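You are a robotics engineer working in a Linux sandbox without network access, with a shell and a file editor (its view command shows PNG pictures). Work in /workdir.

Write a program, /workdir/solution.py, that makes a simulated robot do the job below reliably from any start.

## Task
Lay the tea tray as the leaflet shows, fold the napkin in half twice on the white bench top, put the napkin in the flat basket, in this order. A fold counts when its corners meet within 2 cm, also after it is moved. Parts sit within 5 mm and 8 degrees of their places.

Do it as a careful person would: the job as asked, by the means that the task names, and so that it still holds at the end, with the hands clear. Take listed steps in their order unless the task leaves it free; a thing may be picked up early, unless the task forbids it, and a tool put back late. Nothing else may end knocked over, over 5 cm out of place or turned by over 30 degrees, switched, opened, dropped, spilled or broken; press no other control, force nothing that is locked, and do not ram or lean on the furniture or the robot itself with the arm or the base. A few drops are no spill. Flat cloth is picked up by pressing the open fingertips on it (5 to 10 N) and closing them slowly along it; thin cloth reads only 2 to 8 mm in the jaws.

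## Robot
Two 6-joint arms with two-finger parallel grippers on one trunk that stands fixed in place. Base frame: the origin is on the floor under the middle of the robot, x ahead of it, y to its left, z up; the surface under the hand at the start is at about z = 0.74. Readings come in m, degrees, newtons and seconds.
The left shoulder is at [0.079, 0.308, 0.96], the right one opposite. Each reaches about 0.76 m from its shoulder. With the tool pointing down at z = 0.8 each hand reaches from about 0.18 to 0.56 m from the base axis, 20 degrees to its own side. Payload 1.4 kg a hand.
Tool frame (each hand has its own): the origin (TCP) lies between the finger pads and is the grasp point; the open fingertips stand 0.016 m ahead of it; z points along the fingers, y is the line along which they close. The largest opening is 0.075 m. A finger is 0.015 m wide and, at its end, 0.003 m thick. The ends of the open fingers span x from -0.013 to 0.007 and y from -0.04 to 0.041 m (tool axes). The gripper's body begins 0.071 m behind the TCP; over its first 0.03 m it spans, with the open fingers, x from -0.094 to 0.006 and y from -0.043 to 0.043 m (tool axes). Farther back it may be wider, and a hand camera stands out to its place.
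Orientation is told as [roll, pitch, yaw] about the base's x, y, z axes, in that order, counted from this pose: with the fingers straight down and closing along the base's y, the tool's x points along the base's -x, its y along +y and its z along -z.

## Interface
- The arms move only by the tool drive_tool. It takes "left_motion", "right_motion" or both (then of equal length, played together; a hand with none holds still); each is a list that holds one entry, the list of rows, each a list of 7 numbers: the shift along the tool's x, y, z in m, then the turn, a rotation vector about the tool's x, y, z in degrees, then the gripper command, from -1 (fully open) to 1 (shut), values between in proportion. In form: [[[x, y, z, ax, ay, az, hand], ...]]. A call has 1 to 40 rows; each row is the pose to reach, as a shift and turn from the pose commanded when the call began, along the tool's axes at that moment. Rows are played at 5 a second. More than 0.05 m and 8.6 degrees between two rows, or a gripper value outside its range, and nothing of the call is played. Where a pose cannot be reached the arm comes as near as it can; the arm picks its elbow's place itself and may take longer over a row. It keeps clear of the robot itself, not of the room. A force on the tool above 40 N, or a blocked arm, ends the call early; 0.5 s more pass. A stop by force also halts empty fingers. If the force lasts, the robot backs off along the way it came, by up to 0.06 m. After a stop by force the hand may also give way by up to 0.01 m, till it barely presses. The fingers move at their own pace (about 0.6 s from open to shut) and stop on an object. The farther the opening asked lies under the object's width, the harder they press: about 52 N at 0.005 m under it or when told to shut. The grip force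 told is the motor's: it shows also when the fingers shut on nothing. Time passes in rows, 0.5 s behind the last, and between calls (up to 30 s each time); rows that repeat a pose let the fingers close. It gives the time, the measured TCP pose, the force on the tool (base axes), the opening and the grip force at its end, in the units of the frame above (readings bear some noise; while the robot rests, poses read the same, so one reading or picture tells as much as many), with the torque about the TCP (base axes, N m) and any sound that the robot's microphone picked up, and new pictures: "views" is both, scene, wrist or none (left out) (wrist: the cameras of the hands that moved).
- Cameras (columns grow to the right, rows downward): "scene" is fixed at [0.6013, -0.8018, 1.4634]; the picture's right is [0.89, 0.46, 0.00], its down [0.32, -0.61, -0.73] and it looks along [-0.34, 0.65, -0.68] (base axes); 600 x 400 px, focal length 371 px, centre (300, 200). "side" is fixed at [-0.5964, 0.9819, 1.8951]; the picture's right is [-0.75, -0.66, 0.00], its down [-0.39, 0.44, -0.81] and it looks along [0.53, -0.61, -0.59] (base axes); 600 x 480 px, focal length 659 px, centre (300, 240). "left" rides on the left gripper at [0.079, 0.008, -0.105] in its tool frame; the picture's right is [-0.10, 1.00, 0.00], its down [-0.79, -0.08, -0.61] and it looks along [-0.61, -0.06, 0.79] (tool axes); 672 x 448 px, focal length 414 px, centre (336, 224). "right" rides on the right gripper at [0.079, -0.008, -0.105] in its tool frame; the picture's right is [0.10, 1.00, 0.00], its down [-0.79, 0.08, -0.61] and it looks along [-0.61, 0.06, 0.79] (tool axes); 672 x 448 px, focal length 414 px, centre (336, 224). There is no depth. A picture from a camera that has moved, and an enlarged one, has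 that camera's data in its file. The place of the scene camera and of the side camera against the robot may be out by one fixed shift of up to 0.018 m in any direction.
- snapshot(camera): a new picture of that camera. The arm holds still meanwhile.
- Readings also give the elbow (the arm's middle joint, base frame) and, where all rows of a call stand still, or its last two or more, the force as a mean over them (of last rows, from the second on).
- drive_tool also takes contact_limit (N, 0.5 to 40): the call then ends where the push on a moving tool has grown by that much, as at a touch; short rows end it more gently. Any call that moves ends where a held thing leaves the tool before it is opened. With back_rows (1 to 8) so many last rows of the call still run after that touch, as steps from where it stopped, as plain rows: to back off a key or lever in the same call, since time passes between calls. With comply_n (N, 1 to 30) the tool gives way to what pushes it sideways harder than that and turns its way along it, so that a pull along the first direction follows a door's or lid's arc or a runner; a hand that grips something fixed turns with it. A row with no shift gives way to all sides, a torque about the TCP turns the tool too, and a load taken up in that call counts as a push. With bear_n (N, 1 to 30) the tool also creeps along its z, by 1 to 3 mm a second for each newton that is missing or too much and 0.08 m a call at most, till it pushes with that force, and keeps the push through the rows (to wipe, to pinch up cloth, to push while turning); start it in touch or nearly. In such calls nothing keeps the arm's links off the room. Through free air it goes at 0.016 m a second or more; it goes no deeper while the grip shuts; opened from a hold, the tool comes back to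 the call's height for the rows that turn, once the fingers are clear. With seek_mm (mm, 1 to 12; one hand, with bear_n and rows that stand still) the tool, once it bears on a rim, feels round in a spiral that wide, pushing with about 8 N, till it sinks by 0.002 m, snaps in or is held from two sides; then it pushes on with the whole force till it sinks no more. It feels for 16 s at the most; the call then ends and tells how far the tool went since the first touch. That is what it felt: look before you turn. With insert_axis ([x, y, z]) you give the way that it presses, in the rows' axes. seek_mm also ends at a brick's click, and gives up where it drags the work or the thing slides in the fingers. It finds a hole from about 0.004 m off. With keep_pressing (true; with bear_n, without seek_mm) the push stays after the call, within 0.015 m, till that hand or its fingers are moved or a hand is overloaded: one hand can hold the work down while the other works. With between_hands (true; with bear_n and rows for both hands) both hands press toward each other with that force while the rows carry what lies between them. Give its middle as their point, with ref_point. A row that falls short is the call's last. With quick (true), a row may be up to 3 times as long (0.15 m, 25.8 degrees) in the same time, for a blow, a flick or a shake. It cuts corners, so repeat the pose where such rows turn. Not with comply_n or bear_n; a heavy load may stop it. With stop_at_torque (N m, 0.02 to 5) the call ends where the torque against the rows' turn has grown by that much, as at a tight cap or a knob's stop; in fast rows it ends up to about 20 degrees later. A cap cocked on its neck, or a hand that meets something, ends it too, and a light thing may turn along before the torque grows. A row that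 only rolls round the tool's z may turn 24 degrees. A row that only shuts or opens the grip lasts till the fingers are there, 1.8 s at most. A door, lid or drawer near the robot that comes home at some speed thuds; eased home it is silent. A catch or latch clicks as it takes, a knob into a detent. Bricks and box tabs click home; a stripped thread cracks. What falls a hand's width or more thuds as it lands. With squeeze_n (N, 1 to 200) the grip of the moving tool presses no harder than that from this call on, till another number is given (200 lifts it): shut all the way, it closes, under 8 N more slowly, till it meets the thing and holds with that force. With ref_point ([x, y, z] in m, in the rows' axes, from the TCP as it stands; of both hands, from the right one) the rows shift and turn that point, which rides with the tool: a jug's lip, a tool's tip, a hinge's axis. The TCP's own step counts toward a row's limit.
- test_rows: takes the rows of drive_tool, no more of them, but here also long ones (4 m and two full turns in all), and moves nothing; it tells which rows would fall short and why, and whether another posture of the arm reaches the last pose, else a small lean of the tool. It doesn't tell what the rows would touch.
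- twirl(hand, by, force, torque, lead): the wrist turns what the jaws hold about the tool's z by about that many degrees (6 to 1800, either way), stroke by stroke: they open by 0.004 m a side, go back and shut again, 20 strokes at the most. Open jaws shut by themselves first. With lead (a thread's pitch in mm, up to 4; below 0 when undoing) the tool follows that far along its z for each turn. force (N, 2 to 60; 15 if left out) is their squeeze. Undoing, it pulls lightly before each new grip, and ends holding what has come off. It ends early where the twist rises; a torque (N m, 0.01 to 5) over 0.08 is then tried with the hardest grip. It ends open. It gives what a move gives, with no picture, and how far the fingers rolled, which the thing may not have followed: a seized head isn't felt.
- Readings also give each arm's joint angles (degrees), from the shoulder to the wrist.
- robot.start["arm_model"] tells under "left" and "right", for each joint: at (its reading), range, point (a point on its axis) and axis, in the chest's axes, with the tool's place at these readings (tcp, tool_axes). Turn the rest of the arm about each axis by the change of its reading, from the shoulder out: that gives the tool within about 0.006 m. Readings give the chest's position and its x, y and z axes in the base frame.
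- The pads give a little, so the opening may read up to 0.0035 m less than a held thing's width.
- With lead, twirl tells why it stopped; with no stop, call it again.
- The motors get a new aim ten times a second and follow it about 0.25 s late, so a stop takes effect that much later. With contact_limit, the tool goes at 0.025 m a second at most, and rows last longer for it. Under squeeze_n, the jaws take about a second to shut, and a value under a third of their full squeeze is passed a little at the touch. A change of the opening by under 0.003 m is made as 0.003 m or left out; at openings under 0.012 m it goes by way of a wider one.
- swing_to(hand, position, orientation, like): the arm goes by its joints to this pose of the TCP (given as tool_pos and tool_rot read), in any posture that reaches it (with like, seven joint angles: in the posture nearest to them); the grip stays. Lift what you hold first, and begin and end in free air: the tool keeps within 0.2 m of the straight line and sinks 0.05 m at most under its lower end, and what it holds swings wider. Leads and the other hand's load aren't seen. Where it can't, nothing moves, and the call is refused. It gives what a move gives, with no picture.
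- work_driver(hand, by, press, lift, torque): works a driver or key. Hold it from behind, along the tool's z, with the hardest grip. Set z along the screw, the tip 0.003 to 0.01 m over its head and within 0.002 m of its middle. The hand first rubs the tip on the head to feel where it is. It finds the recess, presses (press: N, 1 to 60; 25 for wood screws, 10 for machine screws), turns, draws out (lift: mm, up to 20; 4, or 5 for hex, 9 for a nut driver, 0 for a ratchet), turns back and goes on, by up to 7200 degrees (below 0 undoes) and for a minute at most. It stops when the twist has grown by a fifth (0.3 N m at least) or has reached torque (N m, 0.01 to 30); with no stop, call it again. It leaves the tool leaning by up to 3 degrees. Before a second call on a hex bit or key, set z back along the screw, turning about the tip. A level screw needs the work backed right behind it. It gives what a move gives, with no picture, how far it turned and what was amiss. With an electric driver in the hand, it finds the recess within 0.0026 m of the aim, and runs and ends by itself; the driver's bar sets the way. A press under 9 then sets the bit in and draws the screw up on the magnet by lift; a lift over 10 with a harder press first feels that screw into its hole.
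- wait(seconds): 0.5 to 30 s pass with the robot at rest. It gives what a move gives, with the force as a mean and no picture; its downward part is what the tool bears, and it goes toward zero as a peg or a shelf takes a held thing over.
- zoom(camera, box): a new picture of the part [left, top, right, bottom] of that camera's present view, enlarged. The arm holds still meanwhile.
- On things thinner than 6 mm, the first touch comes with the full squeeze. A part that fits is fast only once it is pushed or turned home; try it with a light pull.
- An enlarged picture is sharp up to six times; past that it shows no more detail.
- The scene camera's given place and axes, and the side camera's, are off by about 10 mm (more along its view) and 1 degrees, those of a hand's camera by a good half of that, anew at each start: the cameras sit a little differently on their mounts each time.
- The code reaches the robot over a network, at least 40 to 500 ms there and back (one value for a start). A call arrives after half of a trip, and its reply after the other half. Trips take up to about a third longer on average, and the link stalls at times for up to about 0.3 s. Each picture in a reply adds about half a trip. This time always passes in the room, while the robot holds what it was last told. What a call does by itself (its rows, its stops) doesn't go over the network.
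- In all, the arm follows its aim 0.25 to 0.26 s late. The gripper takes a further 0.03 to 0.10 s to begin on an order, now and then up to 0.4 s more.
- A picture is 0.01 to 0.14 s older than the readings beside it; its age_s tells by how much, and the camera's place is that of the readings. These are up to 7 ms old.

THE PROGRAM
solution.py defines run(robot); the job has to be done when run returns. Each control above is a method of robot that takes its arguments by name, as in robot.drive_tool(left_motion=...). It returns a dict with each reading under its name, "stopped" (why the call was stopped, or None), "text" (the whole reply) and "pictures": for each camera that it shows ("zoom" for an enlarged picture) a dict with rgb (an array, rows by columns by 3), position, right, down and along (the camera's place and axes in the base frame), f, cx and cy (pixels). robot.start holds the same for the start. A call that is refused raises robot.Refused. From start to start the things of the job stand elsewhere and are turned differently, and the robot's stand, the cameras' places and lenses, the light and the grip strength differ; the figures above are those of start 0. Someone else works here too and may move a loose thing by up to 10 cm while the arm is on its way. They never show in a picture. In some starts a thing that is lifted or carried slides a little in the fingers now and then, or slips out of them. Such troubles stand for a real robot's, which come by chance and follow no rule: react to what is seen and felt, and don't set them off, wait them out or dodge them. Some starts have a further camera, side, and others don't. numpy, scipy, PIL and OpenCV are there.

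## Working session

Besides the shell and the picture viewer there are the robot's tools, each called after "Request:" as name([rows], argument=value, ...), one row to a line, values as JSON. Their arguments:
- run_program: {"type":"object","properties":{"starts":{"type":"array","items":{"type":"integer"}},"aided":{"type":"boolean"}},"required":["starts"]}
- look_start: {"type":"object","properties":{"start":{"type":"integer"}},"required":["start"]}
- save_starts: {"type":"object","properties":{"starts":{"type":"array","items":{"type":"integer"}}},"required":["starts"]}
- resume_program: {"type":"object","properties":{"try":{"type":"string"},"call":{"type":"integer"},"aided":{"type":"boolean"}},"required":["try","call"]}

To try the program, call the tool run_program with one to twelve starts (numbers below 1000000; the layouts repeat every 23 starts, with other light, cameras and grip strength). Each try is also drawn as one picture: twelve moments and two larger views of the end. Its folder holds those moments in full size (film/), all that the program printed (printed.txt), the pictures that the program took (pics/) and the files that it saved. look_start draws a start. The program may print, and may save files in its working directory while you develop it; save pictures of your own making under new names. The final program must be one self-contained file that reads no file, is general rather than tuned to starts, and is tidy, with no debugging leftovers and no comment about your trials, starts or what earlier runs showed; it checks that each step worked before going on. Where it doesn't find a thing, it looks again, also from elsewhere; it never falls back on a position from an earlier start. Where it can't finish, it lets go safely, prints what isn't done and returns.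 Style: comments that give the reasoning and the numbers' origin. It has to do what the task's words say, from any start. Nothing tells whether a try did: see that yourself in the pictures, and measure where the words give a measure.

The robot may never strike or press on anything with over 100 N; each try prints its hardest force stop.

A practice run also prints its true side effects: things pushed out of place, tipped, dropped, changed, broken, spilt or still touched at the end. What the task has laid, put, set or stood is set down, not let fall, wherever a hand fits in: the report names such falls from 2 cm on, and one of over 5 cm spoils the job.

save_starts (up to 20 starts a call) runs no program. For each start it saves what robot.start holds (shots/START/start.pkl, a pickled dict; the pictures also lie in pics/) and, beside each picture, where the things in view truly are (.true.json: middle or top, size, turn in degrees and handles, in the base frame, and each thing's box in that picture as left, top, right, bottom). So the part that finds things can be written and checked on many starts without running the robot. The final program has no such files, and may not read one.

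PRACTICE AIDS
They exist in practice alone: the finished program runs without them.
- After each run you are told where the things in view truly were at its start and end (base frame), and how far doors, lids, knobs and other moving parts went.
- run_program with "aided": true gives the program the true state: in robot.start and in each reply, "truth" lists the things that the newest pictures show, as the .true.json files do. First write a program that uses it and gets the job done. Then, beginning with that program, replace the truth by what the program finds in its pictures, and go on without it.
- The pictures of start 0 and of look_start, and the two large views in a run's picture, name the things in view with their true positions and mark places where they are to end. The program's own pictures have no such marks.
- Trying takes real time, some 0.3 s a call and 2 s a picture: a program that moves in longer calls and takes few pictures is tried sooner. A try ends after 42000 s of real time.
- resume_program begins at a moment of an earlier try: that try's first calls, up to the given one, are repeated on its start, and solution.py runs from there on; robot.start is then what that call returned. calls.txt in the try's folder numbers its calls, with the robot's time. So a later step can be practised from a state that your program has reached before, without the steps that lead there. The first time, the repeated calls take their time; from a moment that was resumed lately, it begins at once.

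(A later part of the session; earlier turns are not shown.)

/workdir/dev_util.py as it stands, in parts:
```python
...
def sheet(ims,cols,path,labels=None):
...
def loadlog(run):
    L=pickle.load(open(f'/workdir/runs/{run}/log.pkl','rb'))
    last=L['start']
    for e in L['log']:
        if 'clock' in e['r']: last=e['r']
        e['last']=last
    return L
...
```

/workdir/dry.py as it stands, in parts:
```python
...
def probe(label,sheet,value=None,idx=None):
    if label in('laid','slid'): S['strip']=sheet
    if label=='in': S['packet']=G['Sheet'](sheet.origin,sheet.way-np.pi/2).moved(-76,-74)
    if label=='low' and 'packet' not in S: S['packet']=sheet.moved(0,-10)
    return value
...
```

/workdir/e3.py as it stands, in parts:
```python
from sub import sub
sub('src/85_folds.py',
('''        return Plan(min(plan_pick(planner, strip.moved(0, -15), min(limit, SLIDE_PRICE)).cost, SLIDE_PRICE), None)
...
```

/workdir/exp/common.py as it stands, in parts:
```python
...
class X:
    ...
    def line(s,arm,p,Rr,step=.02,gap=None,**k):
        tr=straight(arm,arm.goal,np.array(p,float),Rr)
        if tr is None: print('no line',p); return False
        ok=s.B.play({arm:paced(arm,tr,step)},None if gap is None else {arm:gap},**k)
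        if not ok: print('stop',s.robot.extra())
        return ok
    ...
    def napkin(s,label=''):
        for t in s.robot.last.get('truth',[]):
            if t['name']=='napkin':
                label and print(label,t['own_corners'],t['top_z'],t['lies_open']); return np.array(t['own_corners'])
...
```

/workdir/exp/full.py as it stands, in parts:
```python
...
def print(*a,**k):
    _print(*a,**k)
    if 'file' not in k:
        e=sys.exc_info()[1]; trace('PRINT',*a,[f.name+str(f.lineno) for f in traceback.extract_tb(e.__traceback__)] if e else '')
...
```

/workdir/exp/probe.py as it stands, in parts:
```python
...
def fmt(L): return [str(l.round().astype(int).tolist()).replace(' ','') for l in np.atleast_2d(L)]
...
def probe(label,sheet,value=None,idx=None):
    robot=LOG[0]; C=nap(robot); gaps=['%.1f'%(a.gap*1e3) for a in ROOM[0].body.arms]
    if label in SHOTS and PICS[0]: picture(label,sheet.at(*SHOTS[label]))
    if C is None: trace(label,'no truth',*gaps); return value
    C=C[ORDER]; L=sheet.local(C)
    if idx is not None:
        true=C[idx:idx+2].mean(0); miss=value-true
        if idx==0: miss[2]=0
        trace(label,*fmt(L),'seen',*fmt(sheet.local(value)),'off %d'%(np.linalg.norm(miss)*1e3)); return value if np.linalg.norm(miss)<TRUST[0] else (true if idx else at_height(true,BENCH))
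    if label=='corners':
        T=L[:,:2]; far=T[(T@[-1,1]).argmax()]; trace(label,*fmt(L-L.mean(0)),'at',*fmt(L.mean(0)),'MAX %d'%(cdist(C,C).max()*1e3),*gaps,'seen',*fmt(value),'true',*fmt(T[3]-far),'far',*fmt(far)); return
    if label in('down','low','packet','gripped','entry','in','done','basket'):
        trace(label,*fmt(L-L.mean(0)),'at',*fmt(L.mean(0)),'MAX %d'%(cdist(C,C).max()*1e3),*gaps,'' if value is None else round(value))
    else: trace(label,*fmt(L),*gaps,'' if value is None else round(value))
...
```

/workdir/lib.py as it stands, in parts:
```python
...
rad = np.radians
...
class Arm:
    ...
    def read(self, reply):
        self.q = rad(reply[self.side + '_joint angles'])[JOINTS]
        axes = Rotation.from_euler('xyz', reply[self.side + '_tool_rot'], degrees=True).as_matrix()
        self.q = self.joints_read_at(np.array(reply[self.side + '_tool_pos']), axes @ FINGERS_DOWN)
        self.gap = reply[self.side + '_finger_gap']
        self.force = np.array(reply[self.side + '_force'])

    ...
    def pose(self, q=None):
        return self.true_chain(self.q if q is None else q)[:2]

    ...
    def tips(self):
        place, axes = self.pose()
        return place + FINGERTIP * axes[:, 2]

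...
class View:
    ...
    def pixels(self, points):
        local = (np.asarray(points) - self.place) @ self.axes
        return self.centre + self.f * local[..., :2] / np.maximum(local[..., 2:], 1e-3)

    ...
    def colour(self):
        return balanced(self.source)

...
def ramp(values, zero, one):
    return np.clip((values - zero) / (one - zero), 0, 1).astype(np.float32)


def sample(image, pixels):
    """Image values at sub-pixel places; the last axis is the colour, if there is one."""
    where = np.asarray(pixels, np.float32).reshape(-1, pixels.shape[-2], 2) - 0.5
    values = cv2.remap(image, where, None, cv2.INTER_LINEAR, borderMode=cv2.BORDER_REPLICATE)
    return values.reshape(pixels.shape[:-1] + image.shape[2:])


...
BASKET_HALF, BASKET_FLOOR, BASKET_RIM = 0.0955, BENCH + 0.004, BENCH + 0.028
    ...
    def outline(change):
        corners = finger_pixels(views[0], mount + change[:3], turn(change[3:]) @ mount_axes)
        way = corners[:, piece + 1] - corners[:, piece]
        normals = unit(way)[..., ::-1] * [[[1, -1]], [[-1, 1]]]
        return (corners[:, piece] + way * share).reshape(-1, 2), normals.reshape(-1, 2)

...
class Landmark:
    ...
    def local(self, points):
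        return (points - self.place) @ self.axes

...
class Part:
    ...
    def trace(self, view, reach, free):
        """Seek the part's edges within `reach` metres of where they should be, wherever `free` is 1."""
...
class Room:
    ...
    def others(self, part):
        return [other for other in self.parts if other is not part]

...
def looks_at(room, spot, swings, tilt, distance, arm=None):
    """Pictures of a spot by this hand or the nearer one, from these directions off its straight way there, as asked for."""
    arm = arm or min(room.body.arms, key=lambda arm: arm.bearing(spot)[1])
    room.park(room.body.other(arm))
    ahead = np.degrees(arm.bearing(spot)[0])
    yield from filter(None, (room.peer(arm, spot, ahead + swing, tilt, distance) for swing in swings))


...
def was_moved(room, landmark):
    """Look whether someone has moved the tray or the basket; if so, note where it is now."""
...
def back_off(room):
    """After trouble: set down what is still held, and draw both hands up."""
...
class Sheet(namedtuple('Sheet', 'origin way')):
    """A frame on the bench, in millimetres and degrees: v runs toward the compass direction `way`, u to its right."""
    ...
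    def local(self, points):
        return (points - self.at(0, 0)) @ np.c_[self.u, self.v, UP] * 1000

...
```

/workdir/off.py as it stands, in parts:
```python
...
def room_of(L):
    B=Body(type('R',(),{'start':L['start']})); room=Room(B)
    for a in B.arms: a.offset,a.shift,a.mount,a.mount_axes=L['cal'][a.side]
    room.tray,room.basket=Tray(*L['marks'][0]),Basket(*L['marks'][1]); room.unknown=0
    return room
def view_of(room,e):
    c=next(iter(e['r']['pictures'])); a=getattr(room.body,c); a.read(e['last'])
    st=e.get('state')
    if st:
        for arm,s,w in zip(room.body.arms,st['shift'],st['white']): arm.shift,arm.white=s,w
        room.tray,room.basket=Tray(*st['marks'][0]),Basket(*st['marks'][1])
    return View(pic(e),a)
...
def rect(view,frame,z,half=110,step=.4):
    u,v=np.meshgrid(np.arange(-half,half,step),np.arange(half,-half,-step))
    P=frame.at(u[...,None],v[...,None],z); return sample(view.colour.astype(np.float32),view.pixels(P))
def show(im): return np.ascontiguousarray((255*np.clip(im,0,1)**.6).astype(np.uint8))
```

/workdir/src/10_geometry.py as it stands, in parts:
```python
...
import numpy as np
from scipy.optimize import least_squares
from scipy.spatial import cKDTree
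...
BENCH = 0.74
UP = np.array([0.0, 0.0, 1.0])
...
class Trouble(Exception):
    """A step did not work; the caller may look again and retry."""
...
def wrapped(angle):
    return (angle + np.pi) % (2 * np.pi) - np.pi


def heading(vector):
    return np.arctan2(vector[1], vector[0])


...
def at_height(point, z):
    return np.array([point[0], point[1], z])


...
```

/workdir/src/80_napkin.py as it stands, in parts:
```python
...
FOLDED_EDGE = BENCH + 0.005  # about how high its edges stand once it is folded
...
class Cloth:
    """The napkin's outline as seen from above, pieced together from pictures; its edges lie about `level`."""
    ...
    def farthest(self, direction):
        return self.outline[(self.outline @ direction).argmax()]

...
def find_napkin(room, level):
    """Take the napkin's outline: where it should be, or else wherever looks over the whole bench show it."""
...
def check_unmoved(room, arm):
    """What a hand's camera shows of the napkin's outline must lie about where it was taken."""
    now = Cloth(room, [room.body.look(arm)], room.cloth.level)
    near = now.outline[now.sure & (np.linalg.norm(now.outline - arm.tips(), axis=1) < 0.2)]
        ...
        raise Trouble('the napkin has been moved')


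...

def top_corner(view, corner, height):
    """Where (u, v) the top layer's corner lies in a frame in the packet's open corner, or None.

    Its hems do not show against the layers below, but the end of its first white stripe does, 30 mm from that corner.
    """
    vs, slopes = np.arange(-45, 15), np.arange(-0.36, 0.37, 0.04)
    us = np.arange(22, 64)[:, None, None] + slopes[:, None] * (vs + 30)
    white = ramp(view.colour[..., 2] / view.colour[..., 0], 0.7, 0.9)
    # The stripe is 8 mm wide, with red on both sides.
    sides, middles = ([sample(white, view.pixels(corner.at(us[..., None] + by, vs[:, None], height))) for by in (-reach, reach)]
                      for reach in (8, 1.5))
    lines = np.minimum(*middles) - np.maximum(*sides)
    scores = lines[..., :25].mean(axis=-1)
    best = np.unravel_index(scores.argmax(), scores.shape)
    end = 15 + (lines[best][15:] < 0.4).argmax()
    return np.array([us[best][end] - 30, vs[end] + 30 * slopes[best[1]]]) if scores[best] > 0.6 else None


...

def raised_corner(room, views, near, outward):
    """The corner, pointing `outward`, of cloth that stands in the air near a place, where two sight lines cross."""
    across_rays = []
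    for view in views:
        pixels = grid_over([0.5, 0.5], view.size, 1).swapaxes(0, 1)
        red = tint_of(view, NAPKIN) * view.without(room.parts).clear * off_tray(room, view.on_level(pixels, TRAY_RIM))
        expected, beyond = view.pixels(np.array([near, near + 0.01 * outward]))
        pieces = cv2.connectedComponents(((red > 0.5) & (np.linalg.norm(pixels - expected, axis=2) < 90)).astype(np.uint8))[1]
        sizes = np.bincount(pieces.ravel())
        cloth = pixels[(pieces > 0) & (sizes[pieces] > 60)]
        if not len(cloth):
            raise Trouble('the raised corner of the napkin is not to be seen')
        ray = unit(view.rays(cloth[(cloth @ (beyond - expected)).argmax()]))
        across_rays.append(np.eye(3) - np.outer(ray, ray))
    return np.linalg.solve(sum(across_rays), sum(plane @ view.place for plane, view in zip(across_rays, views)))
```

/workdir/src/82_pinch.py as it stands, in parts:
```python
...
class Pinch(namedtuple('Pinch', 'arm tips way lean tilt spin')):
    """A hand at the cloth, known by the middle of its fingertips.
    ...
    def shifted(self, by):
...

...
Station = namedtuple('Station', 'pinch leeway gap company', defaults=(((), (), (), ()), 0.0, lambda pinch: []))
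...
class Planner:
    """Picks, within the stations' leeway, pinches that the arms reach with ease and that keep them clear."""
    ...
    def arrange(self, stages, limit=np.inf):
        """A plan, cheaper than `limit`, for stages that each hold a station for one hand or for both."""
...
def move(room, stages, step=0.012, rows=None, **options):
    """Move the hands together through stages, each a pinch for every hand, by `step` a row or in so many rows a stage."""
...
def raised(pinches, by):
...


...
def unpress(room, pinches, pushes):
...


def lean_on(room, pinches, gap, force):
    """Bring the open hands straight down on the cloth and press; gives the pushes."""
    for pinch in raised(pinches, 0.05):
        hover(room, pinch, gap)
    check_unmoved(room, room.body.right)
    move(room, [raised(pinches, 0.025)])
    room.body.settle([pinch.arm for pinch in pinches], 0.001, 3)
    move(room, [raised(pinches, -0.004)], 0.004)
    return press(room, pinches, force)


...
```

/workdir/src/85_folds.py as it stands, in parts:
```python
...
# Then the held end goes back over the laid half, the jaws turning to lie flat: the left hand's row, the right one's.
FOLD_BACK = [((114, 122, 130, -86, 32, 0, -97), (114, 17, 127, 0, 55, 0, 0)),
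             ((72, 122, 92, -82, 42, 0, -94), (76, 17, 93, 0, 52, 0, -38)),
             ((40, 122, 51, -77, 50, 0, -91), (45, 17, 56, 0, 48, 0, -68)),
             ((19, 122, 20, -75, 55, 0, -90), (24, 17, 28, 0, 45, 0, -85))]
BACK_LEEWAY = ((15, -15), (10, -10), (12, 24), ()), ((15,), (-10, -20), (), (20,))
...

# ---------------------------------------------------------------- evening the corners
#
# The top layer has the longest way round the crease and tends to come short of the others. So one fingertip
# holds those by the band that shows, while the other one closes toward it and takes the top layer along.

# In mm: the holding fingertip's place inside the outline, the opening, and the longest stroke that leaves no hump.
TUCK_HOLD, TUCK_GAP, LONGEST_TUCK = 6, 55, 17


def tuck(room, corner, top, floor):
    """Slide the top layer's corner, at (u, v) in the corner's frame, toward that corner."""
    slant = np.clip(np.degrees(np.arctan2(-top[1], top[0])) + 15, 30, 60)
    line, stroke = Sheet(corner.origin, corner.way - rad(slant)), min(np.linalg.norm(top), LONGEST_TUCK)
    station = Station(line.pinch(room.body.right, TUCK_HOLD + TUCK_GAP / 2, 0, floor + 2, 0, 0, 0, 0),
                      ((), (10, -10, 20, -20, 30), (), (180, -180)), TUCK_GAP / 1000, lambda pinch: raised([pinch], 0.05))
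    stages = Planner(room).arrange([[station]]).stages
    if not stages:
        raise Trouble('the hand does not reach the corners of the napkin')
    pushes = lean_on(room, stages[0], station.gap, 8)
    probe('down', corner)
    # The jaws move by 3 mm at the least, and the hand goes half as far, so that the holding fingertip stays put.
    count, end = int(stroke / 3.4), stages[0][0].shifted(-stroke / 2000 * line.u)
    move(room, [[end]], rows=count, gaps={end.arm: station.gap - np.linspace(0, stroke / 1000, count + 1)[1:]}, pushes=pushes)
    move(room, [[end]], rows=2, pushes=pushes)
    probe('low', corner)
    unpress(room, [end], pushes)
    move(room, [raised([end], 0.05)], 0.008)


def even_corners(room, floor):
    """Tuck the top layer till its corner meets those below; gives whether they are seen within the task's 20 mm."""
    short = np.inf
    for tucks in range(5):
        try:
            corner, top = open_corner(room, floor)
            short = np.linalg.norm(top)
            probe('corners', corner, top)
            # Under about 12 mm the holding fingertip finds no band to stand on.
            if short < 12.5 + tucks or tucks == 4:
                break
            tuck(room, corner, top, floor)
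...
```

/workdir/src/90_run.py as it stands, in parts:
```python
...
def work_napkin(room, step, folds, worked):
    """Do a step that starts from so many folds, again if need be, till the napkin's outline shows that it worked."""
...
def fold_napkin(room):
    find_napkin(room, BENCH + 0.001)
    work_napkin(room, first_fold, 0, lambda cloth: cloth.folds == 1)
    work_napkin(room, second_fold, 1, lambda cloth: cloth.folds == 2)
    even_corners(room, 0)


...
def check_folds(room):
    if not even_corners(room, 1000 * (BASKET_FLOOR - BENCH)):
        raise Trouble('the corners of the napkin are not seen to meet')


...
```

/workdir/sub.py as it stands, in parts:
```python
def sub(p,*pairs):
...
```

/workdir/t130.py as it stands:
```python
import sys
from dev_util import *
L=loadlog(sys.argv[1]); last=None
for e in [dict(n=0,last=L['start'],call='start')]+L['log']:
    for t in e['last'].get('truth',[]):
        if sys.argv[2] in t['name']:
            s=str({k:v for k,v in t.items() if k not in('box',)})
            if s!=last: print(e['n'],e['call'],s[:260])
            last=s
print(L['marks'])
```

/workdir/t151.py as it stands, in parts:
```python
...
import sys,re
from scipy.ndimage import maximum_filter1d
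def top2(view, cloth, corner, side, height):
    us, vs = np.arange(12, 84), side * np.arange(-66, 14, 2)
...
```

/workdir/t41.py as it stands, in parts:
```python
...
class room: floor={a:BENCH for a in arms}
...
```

```bash
cd /workdir && cat > t153.py <<'E'
from off import *
import sys
ims=[];lab=[]
for d in sys.argv[1:]:
    L=loadlog(d); room=room_of(L); arm=room.body.right
    T=[l.split() for l in open(f'runs/{d}/trace.txt')]
    for i,l in enumerate(T):
        if len(l)>1 and l[1]=='strip' and T[i+1][1]=='slow':
            n=int(T[i+1][0]); e=[e for e in L['log'][:n] if e['r'].get('pictures')][-1]
            v=view_of(room,e); arm.read(L['log'][n-1]['r']); t=arm.tips(); A=arm.pose()[1]
            way=rad(float([x for x in T[:i] if x[1]=='CLOTH'][-1][4])); fr=Sheet(t,way)
            im=show(rect(v,fr,5,60,.3)); cv2.circle(im,(200,200),4,(0,255,0),1)
            for r in (e['r'],e['last']):
              for tr in r.get('truth',[]):
                if tr['name']=='napkin':
                    for c in fr.local(np.array(tr['corners'])): cv2.circle(im,(int((c[0]+60)/.3),int((60-c[1])/.3)),4,(0,0,255),1)
            a=fr.local(t+.0075*A[:,0]); b=fr.local(t-.0075*A[:,0]); cv2.line(im,*[(int((c[0]+60)/.3),int((60-c[1])/.3)) for c in(a,b)],(0,255,0))
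            ims.append(im); lab.append(f"{d[9:]} {T[i+1][2]} {np.degrees(arm.q).round().astype(int)[[3,4,5]]}")
sheet(ims,4,'v/a.png',lab)
E
python3 t153.py 050_start210 050_start211 050_start245 050_start235 050_start232 050_start247 050_start209
```

```text
(no output)
```

View /workdir/v/a.png

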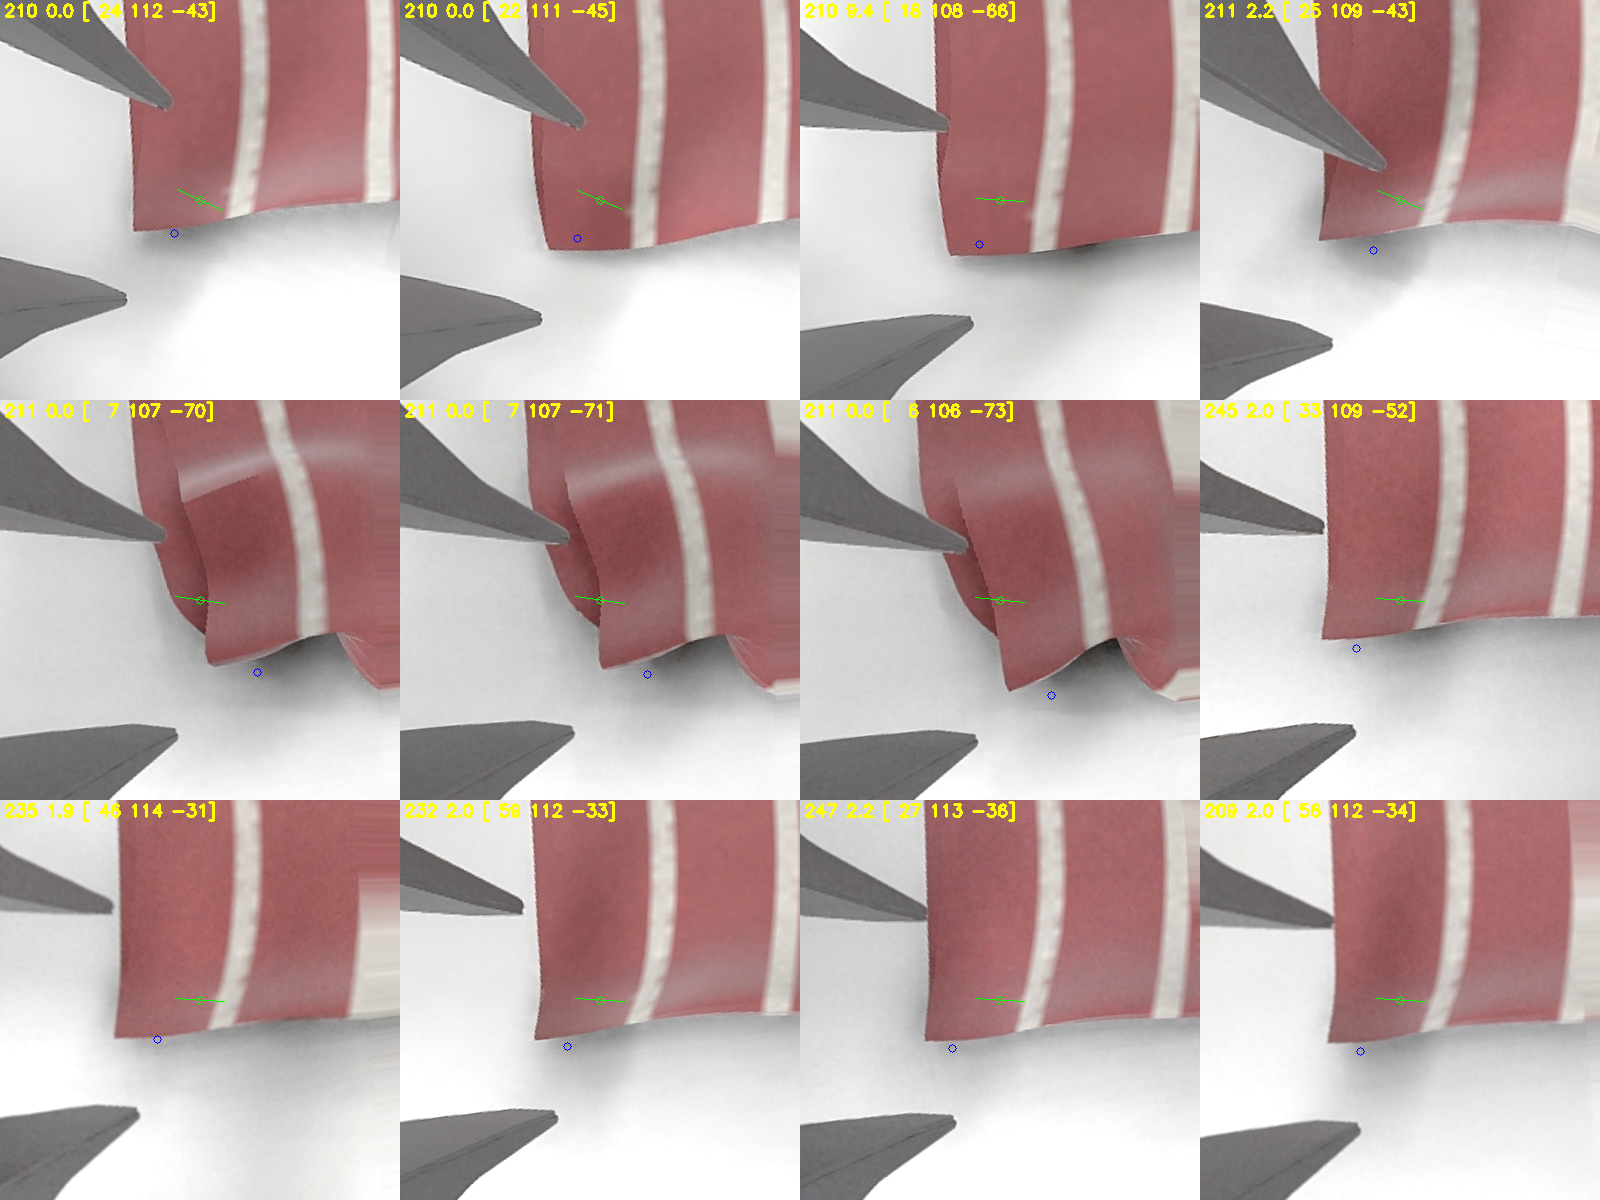

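```bash
cd /workdir && cp -r src old/src_050b 2>/dev/null; python3 - <<'E'
from sub import sub
import re
s=open('src/80_napkin.py').read()
a=s.index('def top_corner'); b=s.index('def raised_corner')
s=s[:a]+'''class Corner(namedtuple('Corner', 'arm place across along')):
    """A corner of the outline as one arm sees it, and the directions that lead in from it across and along the stripes."""

    def at(self, across, along):
        return self.place + (across * self.across + along * self.along) / 1000


def top_corner(view, cloth, corner):
    """How far the top layer's corner lies inside a corner of the outline (mm across and along), or None.

    Its hems do not show against the layers below, but the end of its first white stripe does, 30 mm from that corner.
    The stripe is followed outward from 66 mm in, where those of the lower layers are covered.
    """
    across, along = np.arange(12, 84), np.arange(66, -14, -2)
    white = ramp(view.colour[..., 2] / view.colour[..., 0], 0.7, 0.9)
    # A stripe is 8 mm wide, with red on both sides, and the next one lies 40 mm farther in.
    sides, middles = ([sample(white, view.pixels(corner.at(across[:, None] + by, along[:, None, None]))) for by in (-reach, reach)]
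                      for reach in (8, 1.5))
    lines = np.minimum(*middles) - np.maximum(*sides) - 0.4
    hem = (cloth.hem(corner.at(20, along[0]), -corner.across) - corner.place) @ corner.across * 1000
    lines[0, abs(across - hem - 40) > 20] = -np.inf
    totals = np.array(list(accumulate(lines, lambda before, row: row + maximum_filter1d(before, 3))))
    row, column = np.unravel_index(totals.argmax(), totals.shape)
    return np.array([across[column] - 30, along[row]]) if totals.max() > 8 else None


def view_corner(room, signs, level):
    """The corner that lies this way (signs of u and v) from the napkin's middle, and the top layer's corner in it."""
    across, along = -signs[0] * room.napkin.u, -signs[1] * room.napkin.v
    outward = -across - along
    # Leaning back, the hand looks steeply enough to see over the basket's near wall.
    for view in looks_at(room, room.cloth.farthest(outward) - 0.025 * outward, (0, -35, 35), -10, 0.3):
        cloth = Cloth(room, [view], level)
        index = (cloth.outline @ outward).argmax()
        corner = Corner(view.arm, at_height(cloth.outline[index], level), across, along)
        top = top_corner(view, cloth, corner)
        if cloth.sure[index] and top is not None:
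            return corner, top
    raise Trouble('the corners of the napkin are not to be seen')


'''+s[b:]
open('src/80_napkin.py','w').write(s)
s=open('src/85_folds.py').read()
a=s.index('# ---------------------------------------------------------------- evening the corners')
s=s[:a]+'''# ---------------------------------------------------------------- evening the corners
#
# The top layer has the longest way round a crease and tends to come short of the others. So one fingertip
# holds those by the band that shows, while the other one closes toward it and takes the top layer along.

# The corners, by their signs of u and v, at which layers are to meet after one fold and after two.
STRIP_CORNERS, PACKET_CORNERS = ((1, 1), (-1, 1)), ((-1, -1), (-1, 1))
# The opening at the start of a tuck, and the longest stroke that leaves no hump.
TUCK_GAP, LONGEST_TUCK = 0.055, 0.017


def tuck(room, corner, top):
    """Slide the top layer's corner toward a corner of the outline; False if the hand does not reach."""
    # At under 15 degrees to a hem, the moving fingertip would stand half beside the cloth.
    slant = np.clip(heading(top) + rad(10), rad(15), rad(60))
    inward, stroke = np.cos(slant) * corner.across + np.sin(slant) * corner.along, min(np.linalg.norm(top) / 1000, LONGEST_TUCK)
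    pinch = Pinch(corner.arm, corner.at(4, 4) + TUCK_GAP / 2 * inward - 0.001 * UP, wrapped(2 * heading(inward) + np.pi) / 2, 0, 0, 0)
    station = Station(pinch, ((), (10, -10, 20, -20, 30), (), (180, -180)), TUCK_GAP, lambda pinch: raised([pinch], 0.05))
    stages = Planner(room).arrange([[station]]).stages
    if not stages:
        trace('no tuck')
        return False
    pushes = lean_on(room, stages[0], TUCK_GAP, 8)
    # The jaws move by 3 mm at the least, and the hand goes half as far, so that the holding fingertip stays put.
    count, end = int(stroke / 0.0034), stages[0][0].shifted(-stroke / 2 * inward)
    move(room, [[end]], rows=count, gaps={end.arm: TUCK_GAP - np.linspace(0, stroke, count + 1)[1:]}, pushes=pushes)
    move(room, [[end]], rows=2, pushes=pushes)
    unpress(room, [end], pushes)
    move(room, [raised([end], 0.05)], 0.008)
    return True


def even_corners(room, corners, level):
    """Tuck the top layer, at this level, till it meets the others; gives whether it is seen within the task's 20 mm."""
    waiting, shorts, tucks, troubles = list(corners), {}, dict.fromkeys(corners, 0), 0
    while waiting and troubles < 3:
        signs = waiting[0]
        try:
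            corner, top = view_corner(room, signs, level)
            shorts[signs] = np.linalg.norm(top)
            probe('corners', room.napkin, (signs, corner, top))
            # Under about 12 mm the holding fingertip finds no band to stand on.
            if shorts[signs] > 12.5 + tucks[signs] and tucks[signs] < 4 and tuck(room, corner, top):
                tucks[signs] += 1
                waiting = [signs] + [other for other in corners if other != signs]
            else:
                del waiting[0]
        except Trouble as trouble:
            print(f'Trying again: {trouble}.')
            troubles += 1
            back_off(room)
            was_moved(room, room.basket)
            find_napkin(room, FOLDED_EDGE)
    return not waiting and max(shorts.values()) < 20


'''
open('src/85_folds.py','w').write(s)
sub('src/85_folds.py',
 ("(114, 17, 127, 0, 55, 0, 0)","(111, 17, 127, 0, 55, 0, 0)"),
 ("(76, 17, 93, 0, 52, 0, -38)","(68, 17, 93, 0, 52, 0, -38)"),
 ("(45, 17, 56, 0, 48, 0, -68)","(31, 17, 56, 0, 48, 0, -68)"),
 ("(24, 17, 28, 0, 45, 0, -85)","(8, 17, 28, 0, 45, 0, -85)"))
sub('src/82_pinch.py',("    check_unmoved(room, room.body.right)\n    move(room, [raised(pinches, 0.025)])","    check_unmoved(room, pinches[-1].arm)\n    move(room, [raised(pinches, 0.025)])"))
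sub('src/10_geometry.py',("from scipy.optimize","from scipy.ndimage import maximum_filter1d\nfrom scipy.optimize"))
sub('src/90_run.py',
 ("    work_napkin(room, second_fold, 1, lambda cloth: cloth.folds == 2)\n    even_corners(room, 0)",
  "    even_corners(room, STRIP_CORNERS, BENCH + 0.002)\n    work_napkin(room, second_fold, 1, lambda cloth: cloth.folds == 2)\n    even_corners(room, PACKET_CORNERS, BENCH + 0.003)"),
 ("even_corners(room, 1000 * (BASKET_FLOOR - BENCH))","even_corners(room, PACKET_CORNERS, BASKET_FLOOR + 0.003)"))
sub('exp/probe.py',("""        T=L[:,:2]; far=T[(T@[-1,1]).argmax()]; trace(label,*fmt(L-L.mean(0)),'at',*fmt(L.mean(0)),'MAX %d'%(cdist(C,C).max()*1e3),*gaps,'seen',*fmt(value),'true',*fmt(T[3]-far),'far',*fmt(far)); return""",
"""        sg,c,top=value; T=(C-c.place)@np.c_[c.across,c.along,UP]*1e3; T=T[np.linalg.norm(T,axis=1)<80]
        trace(label,'%+d%+d'%sg,c.arm.side[0],'seen',*fmt(top),'true',*(fmt(T) if len(T) else []),'MAX %d'%(cdist(T,T).max() if len(T) else 0)); return"""))
E
sed -n 22,78p src/10_geometry.py; cat dr.sh dry.py | head -80
```

```text
class Trouble(Exception):
    """A step did not work; the caller may look again and retry."""


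def turn(vector):
    """Rotation matrix of a rotation vector."""
    return cv2.Rodrigues(np.asarray(vector, float))[0]


def turn_of(matrix):
    """Rotation vector of a rotation matrix."""
    return cv2.Rodrigues(np.asarray(matrix, float))[0].ravel()


def cross(a, b):
    """The cross product; numpy's own is slow on short vectors."""
    return a[..., [1, 2, 0]] * b[..., [2, 0, 1]] - a[..., [2, 0, 1]] * b[..., [1, 2, 0]]


def about_z(angle):
    return turn([0.0, 0.0, angle])


def hand_axes(yaw, tilt):
    """Tool axes with level jaws, the fingers leaning by tilt toward the compass direction yaw."""
    return about_z(yaw) @ turn([0.0, -tilt, 0.0]) @ FINGERS_DOWN


def wrapped(angle):
    return (angle + np.pi) % (2 * np.pi) - np.pi


def heading(vector):
    return np.arctan2(vector[1], vector[0])


def flat(angle):
    return np.array([np.cos(angle), np.sin(angle), 0.0])


def unit(vector):
    return vector / np.linalg.norm(vector, axis=-1, keepdims=True)


def at_height(point, z):
    return np.array([point[0], point[1], z])


def apart(a, b):
    """Distance of two points as seen from above."""
    return float(np.hypot(a[0] - b[0], a[1] - b[1]))


def squared_up(matrix):
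    u, _, v = np.linalg.svd(matrix)
    return u @ v

#!/bin/bash
(timeout ${T:-400} python3 dry.py $1 > /tmp/d1 2>&1 &  timeout ${T:-400} python3 dry.py $2 > /tmp/d2 2>&1; wait); cat /tmp/d1 /tmp/d2 | cut -c1-330
# dry run with an ideal napkin: dry.py 100,101 [v]
exec(open('t44.py').read().split("S={}")[0]); S={}
def trace(*a):
    if verbose or a[0] in("SHEET","GAVE UP","no plan","tilt","cost","EMPTY","travel","foot") or 'Traceback' in str(a[0]): print(*[np.round(x,2) if isinstance(x,(float,np.ndarray)) else x for x in a],end=' | ')
def rect(sheet,us,vs):
    c=G['Cloth'].__new__(G['Cloth']); t=np.linspace(0,1,300)[:,None]; P=[sheet.at(u,v) for u,v in((us[0],vs[0]),(us[1],vs[0]),(us[1],vs[1]),(us[0],vs[1]))]
    c.outline=np.vstack([a+t*(b-a) for a,b in zip(P,P[1:]+P[:1])]); c.middle=c.outline.mean(0); c.way=sheet.way; c.size=np.array([np.ptp(us),np.ptp(vs)])/1e3; c.sure=np.ones(len(c.outline),bool); return c
def find(room,level):
    next(G['looks_at'](room,room.napkin.origin,[0],0,.38)); room.cloth=find0(room); room.napkin=room.cloth.squared(room.napkin.way)
def find0(room):
    if 'packet' in S: return rect(S['packet'],(0,152),(0,148))
    if 'strip' in S: return rect(S['strip'],(0,304),(0,148))
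    C=G['nap'](G['LOG'][0]); return rect(G['Sheet'](C.mean(0),heading(C[3]-C[0])),(-152,152),(-152,152))
def probe(label,sheet,value=None,idx=None):
    if label in('laid','slid'): S['strip']=sheet
    if label=='in': S['packet']=G['Sheet'](sheet.origin,sheet.way-np.pi/2).moved(-76,-74)
    if label=='low' and 'packet' not in S: S['packet']=sheet.moved(0,-10)
    return value
G.update(Body=FB,was_moved=lambda *a:False,nap=lambda r,l='',f=G['nap']:(f(r) if 'packet' not in S else np.tile(G['basket_sheet'](G['ROOM'][0]).at(60,65),(4,1))),check_unmoved=lambda *a:np.zeros(3),picture=lambda *a:None,probe=probe,find_napkin=find,raised_corner=lambda room,views,near,out:near+np.random.randn(3)*.004,flat_corner=lambda room,view,near,out:(at_height(near+np.random.randn(3)*.008,BENCH),True),
  save_room=lambda r,room: print(' rows',room.body.n,'apart',round(room.body.worst,3),'%.0fs'%(time.time()-t0)))
G['open_corner']=lambda room,floor:(G['Sheet'](room.cloth.farthest(room.napkin.v-room.napkin.u),room.napkin.way),np.array([17.,-6.])*(S.update(k=S.get('k',0)+1) or S['k']%2))
G['Cloth'].__init__=lambda s,room,views,level:s.__dict__.update(find0(room).__dict__)
KEEP={k:list(G[k]) for k in('SECOND_LAY','FOLD_BACK')}
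G['Room'].peer0=G['Room'].peer; G['Room'].peer=lambda s,a,spot,y,t,d: (s.peer0(a,spot,y,t,d) if d>.3 else print('peer',bool(s.peer0(a,spot,y,t,d)),end=' '))
for n in (sys.argv[1].split(',')):
    class R: start=dict(load(int(n)%23),truth=truth(int(n)%23)); Refused=Exception; wait=lambda **k:dict(R.start,pictures={})
    for k in KEEP: G[k][:]=KEEP[k]
    G['trace']=trace; S.clear(); G['os'].getcwd=lambda:'start'+n; print(n,end=' '); t0=time.time(); G['run'](R); sys.stdout.flush()
```

```bash
cd /workdir && grep -n "HOP\|CHECK\|PRINT\|STOP" runs/047_start256/trace.txt | cut -c1-220 | head -40; python3 t130.py 047_start256 teapot | head -20; sed -n 1,150p src/50_room.py
```

```text
8:82 HOP teapot left True 1.0 [0.341,0.334,0.748] [(70, 0), (78, 0)]
20:110 CHECK teapot 0.88 [1.8,2.,2.3] 0.0 0.4
21:110 HOP strainer right False 3.1 [0.38,0.05,0.74] [(30, 40), (45, 40)]
29:136 HOP strainer left True 0.6 [0.343,0.336,0.781] [(-30, 0), (0, 0)]
41:164 CHECK strainer 1.0 [-0.,2.,0.1] 0.6 0.0
42:164 HOP lid right False 1.9 [0.29,-0.04,0.74] [(-269, 0), (60, 0)]
50:188 HOP lid left True 0.9 [0.343,0.338,0.812] [(-45, 0), (0, 0)]
62:219 CHECK lid 0.84 [2.7,0.3,0.3] 1.5 0.0
63:219 HOP tin left True 0.8 [0.363,0.215,0.748] [(-32, 0), (-72, 0)]
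72:239 PRINT Trying again: the place of the tin is not where it was. ['bring1937', 'put_down1778']
79:258 HOP tin left True 0.8 [0.363,0.215,0.748] [(-47, 0), (-87, 0)]
91:287 CHECK tin 0.9 [-1.,-1.2,-0.4] 0.0 0.4
92:287 HOP cup left True 0.8 [0.246,0.358,0.748] [(60, 0), (60, 0)]
101:308 PRINT Trying again: the place of the cup is not where it was. ['bring1937', 'put_down1778']
108:329 HOP cup left True 0.8 [0.246,0.358,0.748] [(75, 0), (75, 0)]
120:359 CHECK cup 0.79 [1.,1.3,1.1] 0.0 0.0
121:359 HOP cup right False 2.2 [0.38,0.05,0.74] [(14, 24), (44, 24)]
129:384 HOP cup left True 0.6 [0.251,0.283,0.748] [(-31, 0), (-31, 0)]
141:417 CHECK cup 0.8 [2.6,-0.,1.7] 0.0 0.0
142:417 HOP cup right False 3.4 [0.29,-0.04,0.74] [(-15, 40), (60, 40)]
150:442 HOP cup left True 0.6 [0.256,0.208,0.748] [(-46, 0), (-31, 0)]
162:475 CHECK cup 0.82 [2.7,-1.1,-0.1] 0.0 0.0
204:619 PRINT Trying again: the hands do not reach the folded napkin. ['work_napkin2828', 'stow2805']
208:635 PRINT Trying again: the hands do not reach the folded napkin. ['work_napkin2828', 'stow2805']
212:651 PRINT Trying again: the hands do not reach the folded napkin. ['work_napkin2828', 'stow2805']
214:657 PRINT Giving up: four attempts did not do it. ['run2856', 'g2965', 'put_napkin_away2847', 'work_napkin2836']
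215:657 PRINT Not done: putting the napkin in the basket. 
0 start {'name': 'clay teapot', 'centre': [0.518, 0.174, 0.773], 'size': [0.134, 0.119, 0.066], 'yaw': -8.0, 'tilt': 0, 'foot_top_z': [0.74, 0.806]}
0 start {'name': 'teapot lid', 'centre': [0.538, -0.457, 0.753], 'size': [0.058, 0.058, 0.027], 'yaw': -6.0, 'tilt': 0, 'foot_top_z': [0.74, 0.767]}
1 swing_to {'name': 'clay teapot', 'centre': [0.518, 0.174, 0.773], 'size': [0.134, 0.119, 0.066], 'yaw': -8.0, 'tilt': 0, 'foot_top_z': [0.74, 0.806]}
1 swing_to {'name': 'teapot lid', 'centre': [0.538, -0.457, 0.753], 'size': [0.058, 0.058, 0.027], 'yaw': -6.0, 'tilt': 0, 'foot_top_z': [0.74, 0.767]}
2 swing_to {'name': 'clay teapot', 'centre': [0.518, 0.174, 0.773], 'size': [0.134, 0.119, 0.066], 'yaw': -8.0, 'tilt': 0, 'foot_top_z': [0.74, 0.806]}
2 swing_to {'name': 'teapot lid', 'centre': [0.538, -0.457, 0.753], 'size': [0.058, 0.058, 0.027], 'yaw': -6.0, 'tilt': 0, 'foot_top_z': [0.74, 0.767]}
3 drive_tool {'name': 'clay teapot', 'centre': [0.518, 0.174, 0.773], 'size': [0.134, 0.119, 0.066], 'yaw': -8.0, 'tilt': 0, 'foot_top_z': [0.74, 0.806]}
3 drive_tool {'name': 'teapot lid', 'centre': [0.538, -0.457, 0.753], 'size': [0.058, 0.058, 0.027], 'yaw': -6.0, 'tilt': 0, 'foot_top_z': [0.74, 0.767]}
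4 drive_tool {'name': 'clay teapot', 'centre': [0.518, 0.174, 0.773], 'size': [0.134, 0.119, 0.066], 'yaw': -8.0, 'tilt': 0, 'foot_top_z': [0.74, 0.806]}
4 drive_tool {'name': 'teapot lid', 'centre': [0.538, -0.457, 0.753], 'size': [0.058, 0.058, 0.027], 'yaw': -6.0, 'tilt': 0, 'foot_top_z': [0.74, 0.767]}
5 snapshot {'name': 'clay teapot', 'centre': [0.518, 0.174, 0.773], 'size': [0.134, 0.119, 0.066], 'yaw': -8.0, 'tilt': 0, 'foot_top_z': [0.74, 0.806]}
5 snapshot {'name': 'teapot lid', 'centre': [0.538, -0.457, 0.753], 'size': [0.058, 0.058, 0.027], 'yaw': -6.0, 'tilt': 0, 'foot_top_z': [0.74, 0.767]}
6 drive_tool {'name': 'clay teapot', 'centre': [0.518, 0.174, 0.773], 'size': [0.134, 0.119, 0.066], 'yaw': -8.0, 'tilt': 0, 'foot_top_z': [0.74, 0.806]}
6 drive_tool {'name': 'teapot lid', 'centre': [0.538, -0.457, 0.753], 'size': [0.058, 0.058, 0.027], 'yaw': -6.0, 'tilt': 0, 'foot_top_z': [0.74, 0.767]}
7 snapshot {'name': 'clay teapot', 'centre': [0.518, 0.174, 0.773], 'size': [0.134, 0.119, 0.066], 'yaw': -8.0, 'tilt': 0, 'foot_top_z': [0.74, 0.806]}
7 snapshot {'name': 'teapot lid', 'centre': [0.538, -0.457, 0.753], 'size': [0.058, 0.058, 0.027], 'yaw': -6.0, 'tilt': 0, 'foot_top_z': [0.74, 0.767]}
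8 drive_tool {'name': 'clay teapot', 'centre': [0.518, 0.174, 0.773], 'size': [0.134, 0.119, 0.066], 'yaw': -8.0, 'tilt': 0, 'foot_top_z': [0.74, 0.806]}
8 drive_tool {'name': 'teapot lid', 'centre': [0.538, -0.457, 0.753], 'size': [0.058, 0.058, 0.027], 'yaw': -6.0, 'tilt': 0, 'foot_top_z': [0.74, 0.767]}
9 snapshot {'name': 'clay teapot', 'centre': [0.518, 0.174, 0.773], 'size': [0.134, 0.119, 0.066], 'yaw': -8.0, 'tilt': 0, 'foot_top_z': [0.74, 0.806]}
9 snapshot {'name': 'teapot lid', 'centre': [0.538, -0.457, 0.753], 'size': [0.058, 0.058, 0.027], 'yaw': -6.0, 'tilt': 0, 'foot_top_z': [0.74, 0.767]}
# ---------------------------------------------------------------- keeping clear

def finger_balls():
    """Balls (x, y, z, radius) that fill one finger, in the tool frame with y from its inner face."""
    balls = []
    for z in (0.014, 0.008, 0.001, -0.008, -0.019, -0.032, -0.047, -0.062):
        radius = np.interp(z, [-0.07, -0.051, -0.013, 0.016], [0.026, 0.021, 0.007, 0.003]) / 2
        far = np.interp(z, [-0.065, -0.033, 0.001, 0.016], [-0.09, -0.048, -0.018, -0.0054])
        count = int((0.006 - far) / max(2.5 * radius, 0.008)) + 1
        balls += [(x, radius, z, radius) for x in np.linspace(far + radius, 0.006 - radius, count)]
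    return np.array(balls)


FINGER_BALLS = finger_balls()
OPEN_FINGERS = np.vstack([(FINGER_BALLS + [0, FULL_GAP / 2, 0, 0]) * [1, side, 1, 1] for side in (1, -1)])
# The gripper's body, the wrist behind it (0.044 off the TCP) and the camera's rod, with some room to spare.
HAND_BALLS = np.array([(x, y, -0.09, 0.022) for x in (-0.076, -0.044, -0.012) for y in (-0.028, 0, 0.028)]
                      + [(-0.044, 0, z, 0.04) for z in (-0.125, -0.16, -0.2)]
                      + [(x, 0, -0.116, 0.012) for x in (0.005, 0.025, 0.045, 0.065)])
# The slab that carries the shoulders, as the robot's own reach test bounds it.
SLAB_FRONT, SLAB_TOP, SLAB_HALF = 0.15, 0.85, 0.52
# From the camera toward the middle of what the fingers leave free of its picture (tool axes).
SIGHT_LINE = np.array([-0.454, 0.0, 0.891])
RISES = (0, 0.008, 0.016, 0.028, 0.042, 0.06, 0.085, 0.12, 0.16)


def arm_balls(arm, q, gap):
    """Balls that fill the arm from its elbow on: (centres, radii), the fingers' first."""
    place, axes, joints = arm.true_chain(q)
    finger = FINGER_BALLS + [0, gap / 2, 0, 0]
    camera = np.r_[arm.mount - 0.009 * arm.mount_axes[:, 2], 0.017]
    hand = np.vstack([finger, finger * [1, -1, 1, 1], HAND_BALLS, camera])
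    motor = joints[5] + 0.065 * unit(cross(cross(axes[:, 2], joints[4] - joints[5]), axes[:, 2])) + 0.03 * -axes[:, 2]
    links = np.vstack([motor, np.linspace(joints[3], joints[2], 6), np.linspace(joints[2], joints[1], 6)[1:4]])
    return np.vstack([place + hand[:, :3] @ axes.T, links]), np.r_[hand[:, 3], np.full(len(links), 0.045)]


def rim_points(landmark, half, top):
    """Points along the top of a landmark's rectangular rim."""
    t = np.linspace(-1, 1, 60)
    square = np.vstack([np.c_[t, 0 * t + side][:, ::way] for side in (-1, 1) for way in (-1, 1)])
    return np.c_[landmark.place[:2] + square * half @ landmark.axes[:2, :2].T, np.full(len(square), top)]


class Room:
    """What is known to stand on the bench, and the ways round it."""

    def __init__(self, body):
        self.body, self.parts = body, []
        self.tray = self.basket = None
        self.leaflet = Leaflet([0.63, 0.0, BENCH], 0.0, 1.0)
        self.unknown = 0.08        # up to this height anything may stand, till the parts are found
        self.label_known = False   # whether the tin's turn has been read off an edge of its label
        self.cloth = None          # the napkin's outline as it was last seen
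        self.napkin = None         # a frame in the middle of where the napkin should be now

    def others(self, part):
        return [other for other in self.parts if other is not part]

    def note_label(self, tin, view, others=()):
        self.label_known |= read_label(tin, view, others, guess=not self.label_known)

    def gauge(self, arm, near=(), alone=False, touching=False, margin=0.0):
        """A function that tells the least distance of the arm (posture, opening) from everything.

        The parts in `near` are being worked on and may come 8 mm closer; the others count as `margin` larger.
        `alone` leaves the other arm out, and `touching` lets the fingers come down on the bench.
        """
        others = [part for part in self.parts if part not in near and part is not arm.load]
        skins = [[part.at(part.kind.shape.skin) for part in parts] for parts in (near, others)]
        # A load may slide down in the fingers on its way, so it counts the rims as higher.
        rims = [rim_points(thing, half, top + 0.008 * bool(arm.load)) for thing, half, top
                in ((self.tray, TRAY_HALF, TRAY_RIM), (self.basket, BASKET_HALF, BASKET_RIM)) if thing]
        trees = [(cKDTree(np.vstack(points)), allowance) for points, allowance in zip(skins + [rims], (0.008, -margin, 0.0)) if points]
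        other = self.body.other(arm)
        other_centres, other_radii = arm_balls(other, other.goal, other.jaws)
        fingers, ground = 2 * len(FINGER_BALLS), BENCH + self.unknown
        load = arm.load and arm.held[0] + arm.load.kind.shape.skin[::3] @ arm.held[1].T

        def clearance(q, gap):
            centres, radii = arm_balls(arm, q, gap)
            distances = [] if alone else [(cdist(centres, other_centres) - radii[:, None] - other_radii).min() - 0.01]
            centres, radii = centres[:-3], radii[:-3]
            distances.append((centres[fingers:, 2] - radii[fingers:]).min() - ground)
            distances += [] if touching else [centres[:, 2].min() - ground + 0.012]
            if load is not None:
                place, axes = arm.pose(q)
                centres, radii = np.vstack([centres, place + load @ axes.T]), np.r_[radii, np.zeros(len(load))]
            for gaps in (from_trunk(centres), self.leaflet.distance(centres),
                         *(tree.query(centres, distance_upper_bound=0.1)[0] + more for tree, more in trees)):
                distances.append((gaps - radii).min())
            # The robot refuses to bring the camera or the open fingers near its trunk, and goes by its readings in that.
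            place, axes = arm.chain(q)[:2]
            guarded = np.vstack([OPEN_FINGERS, np.r_[MOUNTS[arm.side][0], 0.006]])
            return min(*distances, (from_trunk(place + guarded[:, :3] @ axes.T) - guarded[:, 3]).min() - 0.02)
        return clearance

    def route(self, arm, goal, gap, near=()):
        """Postures from where the arm is to `goal` that keep clear, or None.

        A part may slip from the fingers, so it stays upright and as low as it can: each 25 mm
        above its lower end counts as much as going the way once more.
        """
        clearance = self.gauge(arm, near)
        ends = [(arm.pose(q)[0], clearance(q, gap) - 0.002) for q in (arm.goal, goal)]

        def clear(q):
            # 15 mm all round, or what the two ends leave while the hand is near them.
            return q is not None and clearance(q, gap) > min(
                0.015, *(space + 0.1 * apart(arm.pose(q)[0], end) for end, space in ends))
        best, least = None, np.inf
        for bow in (0, 0.04, -0.04, 0.08, -0.08, 0.13, -0.13, 0.2, -0.2):
            stations = sweep(arm, arm.goal, goal, bow)
            places = np.array([place for place, _, _ in stations])
            steps = np.linalg.norm(np.gradient(places, axis=0), axis=1) + 1e-3
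            rises, cost = [], steps.sum()
            for step, (place, axes, seed) in zip(steps, stations):
                if cost < least:
                    rises.append(next((rise for rise in RISES if clear(drawn_in(arm, place + rise * UP, axes, seed))), np.inf))
                    cost += step * rises[-1] / (0.025 if arm.load else 0.2)
            if cost < least:
                track = over_rises(arm, stations, rises, goal)
                if track and all(map(clear, track)):
                    best, least = track, cost
        return best

    def follow(self, arm, track, step=0.04, gap=None, **options):
        """Move through postures in free air."""
        if not self.body.play({arm: paced(arm, track, step)}, None if gap is None else {arm: gap}, **options):
            self.body.renew_aim(arm)
            raise Trouble(f'the {arm.side} arm was stopped on its way')

    def go(self, arm, goal, gap=FULL_GAP, near=()):
        """Take the empty hand to a posture; False if there is no clear way."""
        track = self.route(arm, goal, max(gap, arm.jaws), near)
        if track:
            self.follow(arm, track, gap=gap)
        return bool(track)

    def park(self, arm):
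        """Take the hand up and out to its own side."""
        goal = arm.solve(np.array([0.22, 0.55 * arm.sign, 1.02]), hand_axes(0.9 * arm.sign, 0.3))
        if abs(goal - arm.goal).max() < 0.2 or self.go(arm, goal):
            return
        # From a tight place it may rise straight up with less room than a way needs.
        clearance, up = self.gauge(arm, touching=True), lifted(arm, arm.goal, 0.97)
        if min(clearance(q, arm.jaws) for q in up) > min(0.0, clearance(arm.goal, arm.jaws)) - 0.003:
            self.follow(arm, up, 0.02)
        if not self.go(arm, goal):
            raise Trouble(f'no way to take the {arm.side} arm aside')Traceback (most recent call last):
  File "/workdir/t130.py", line 8, in <module>
    if s!=last: print(e['n'],e['call'],s[:260])
                ~~~~~^^^^^^^^^^^^^^^^^^^^^^^^^^
BrokenPipeError: [Errno 32] Broken pipe
```

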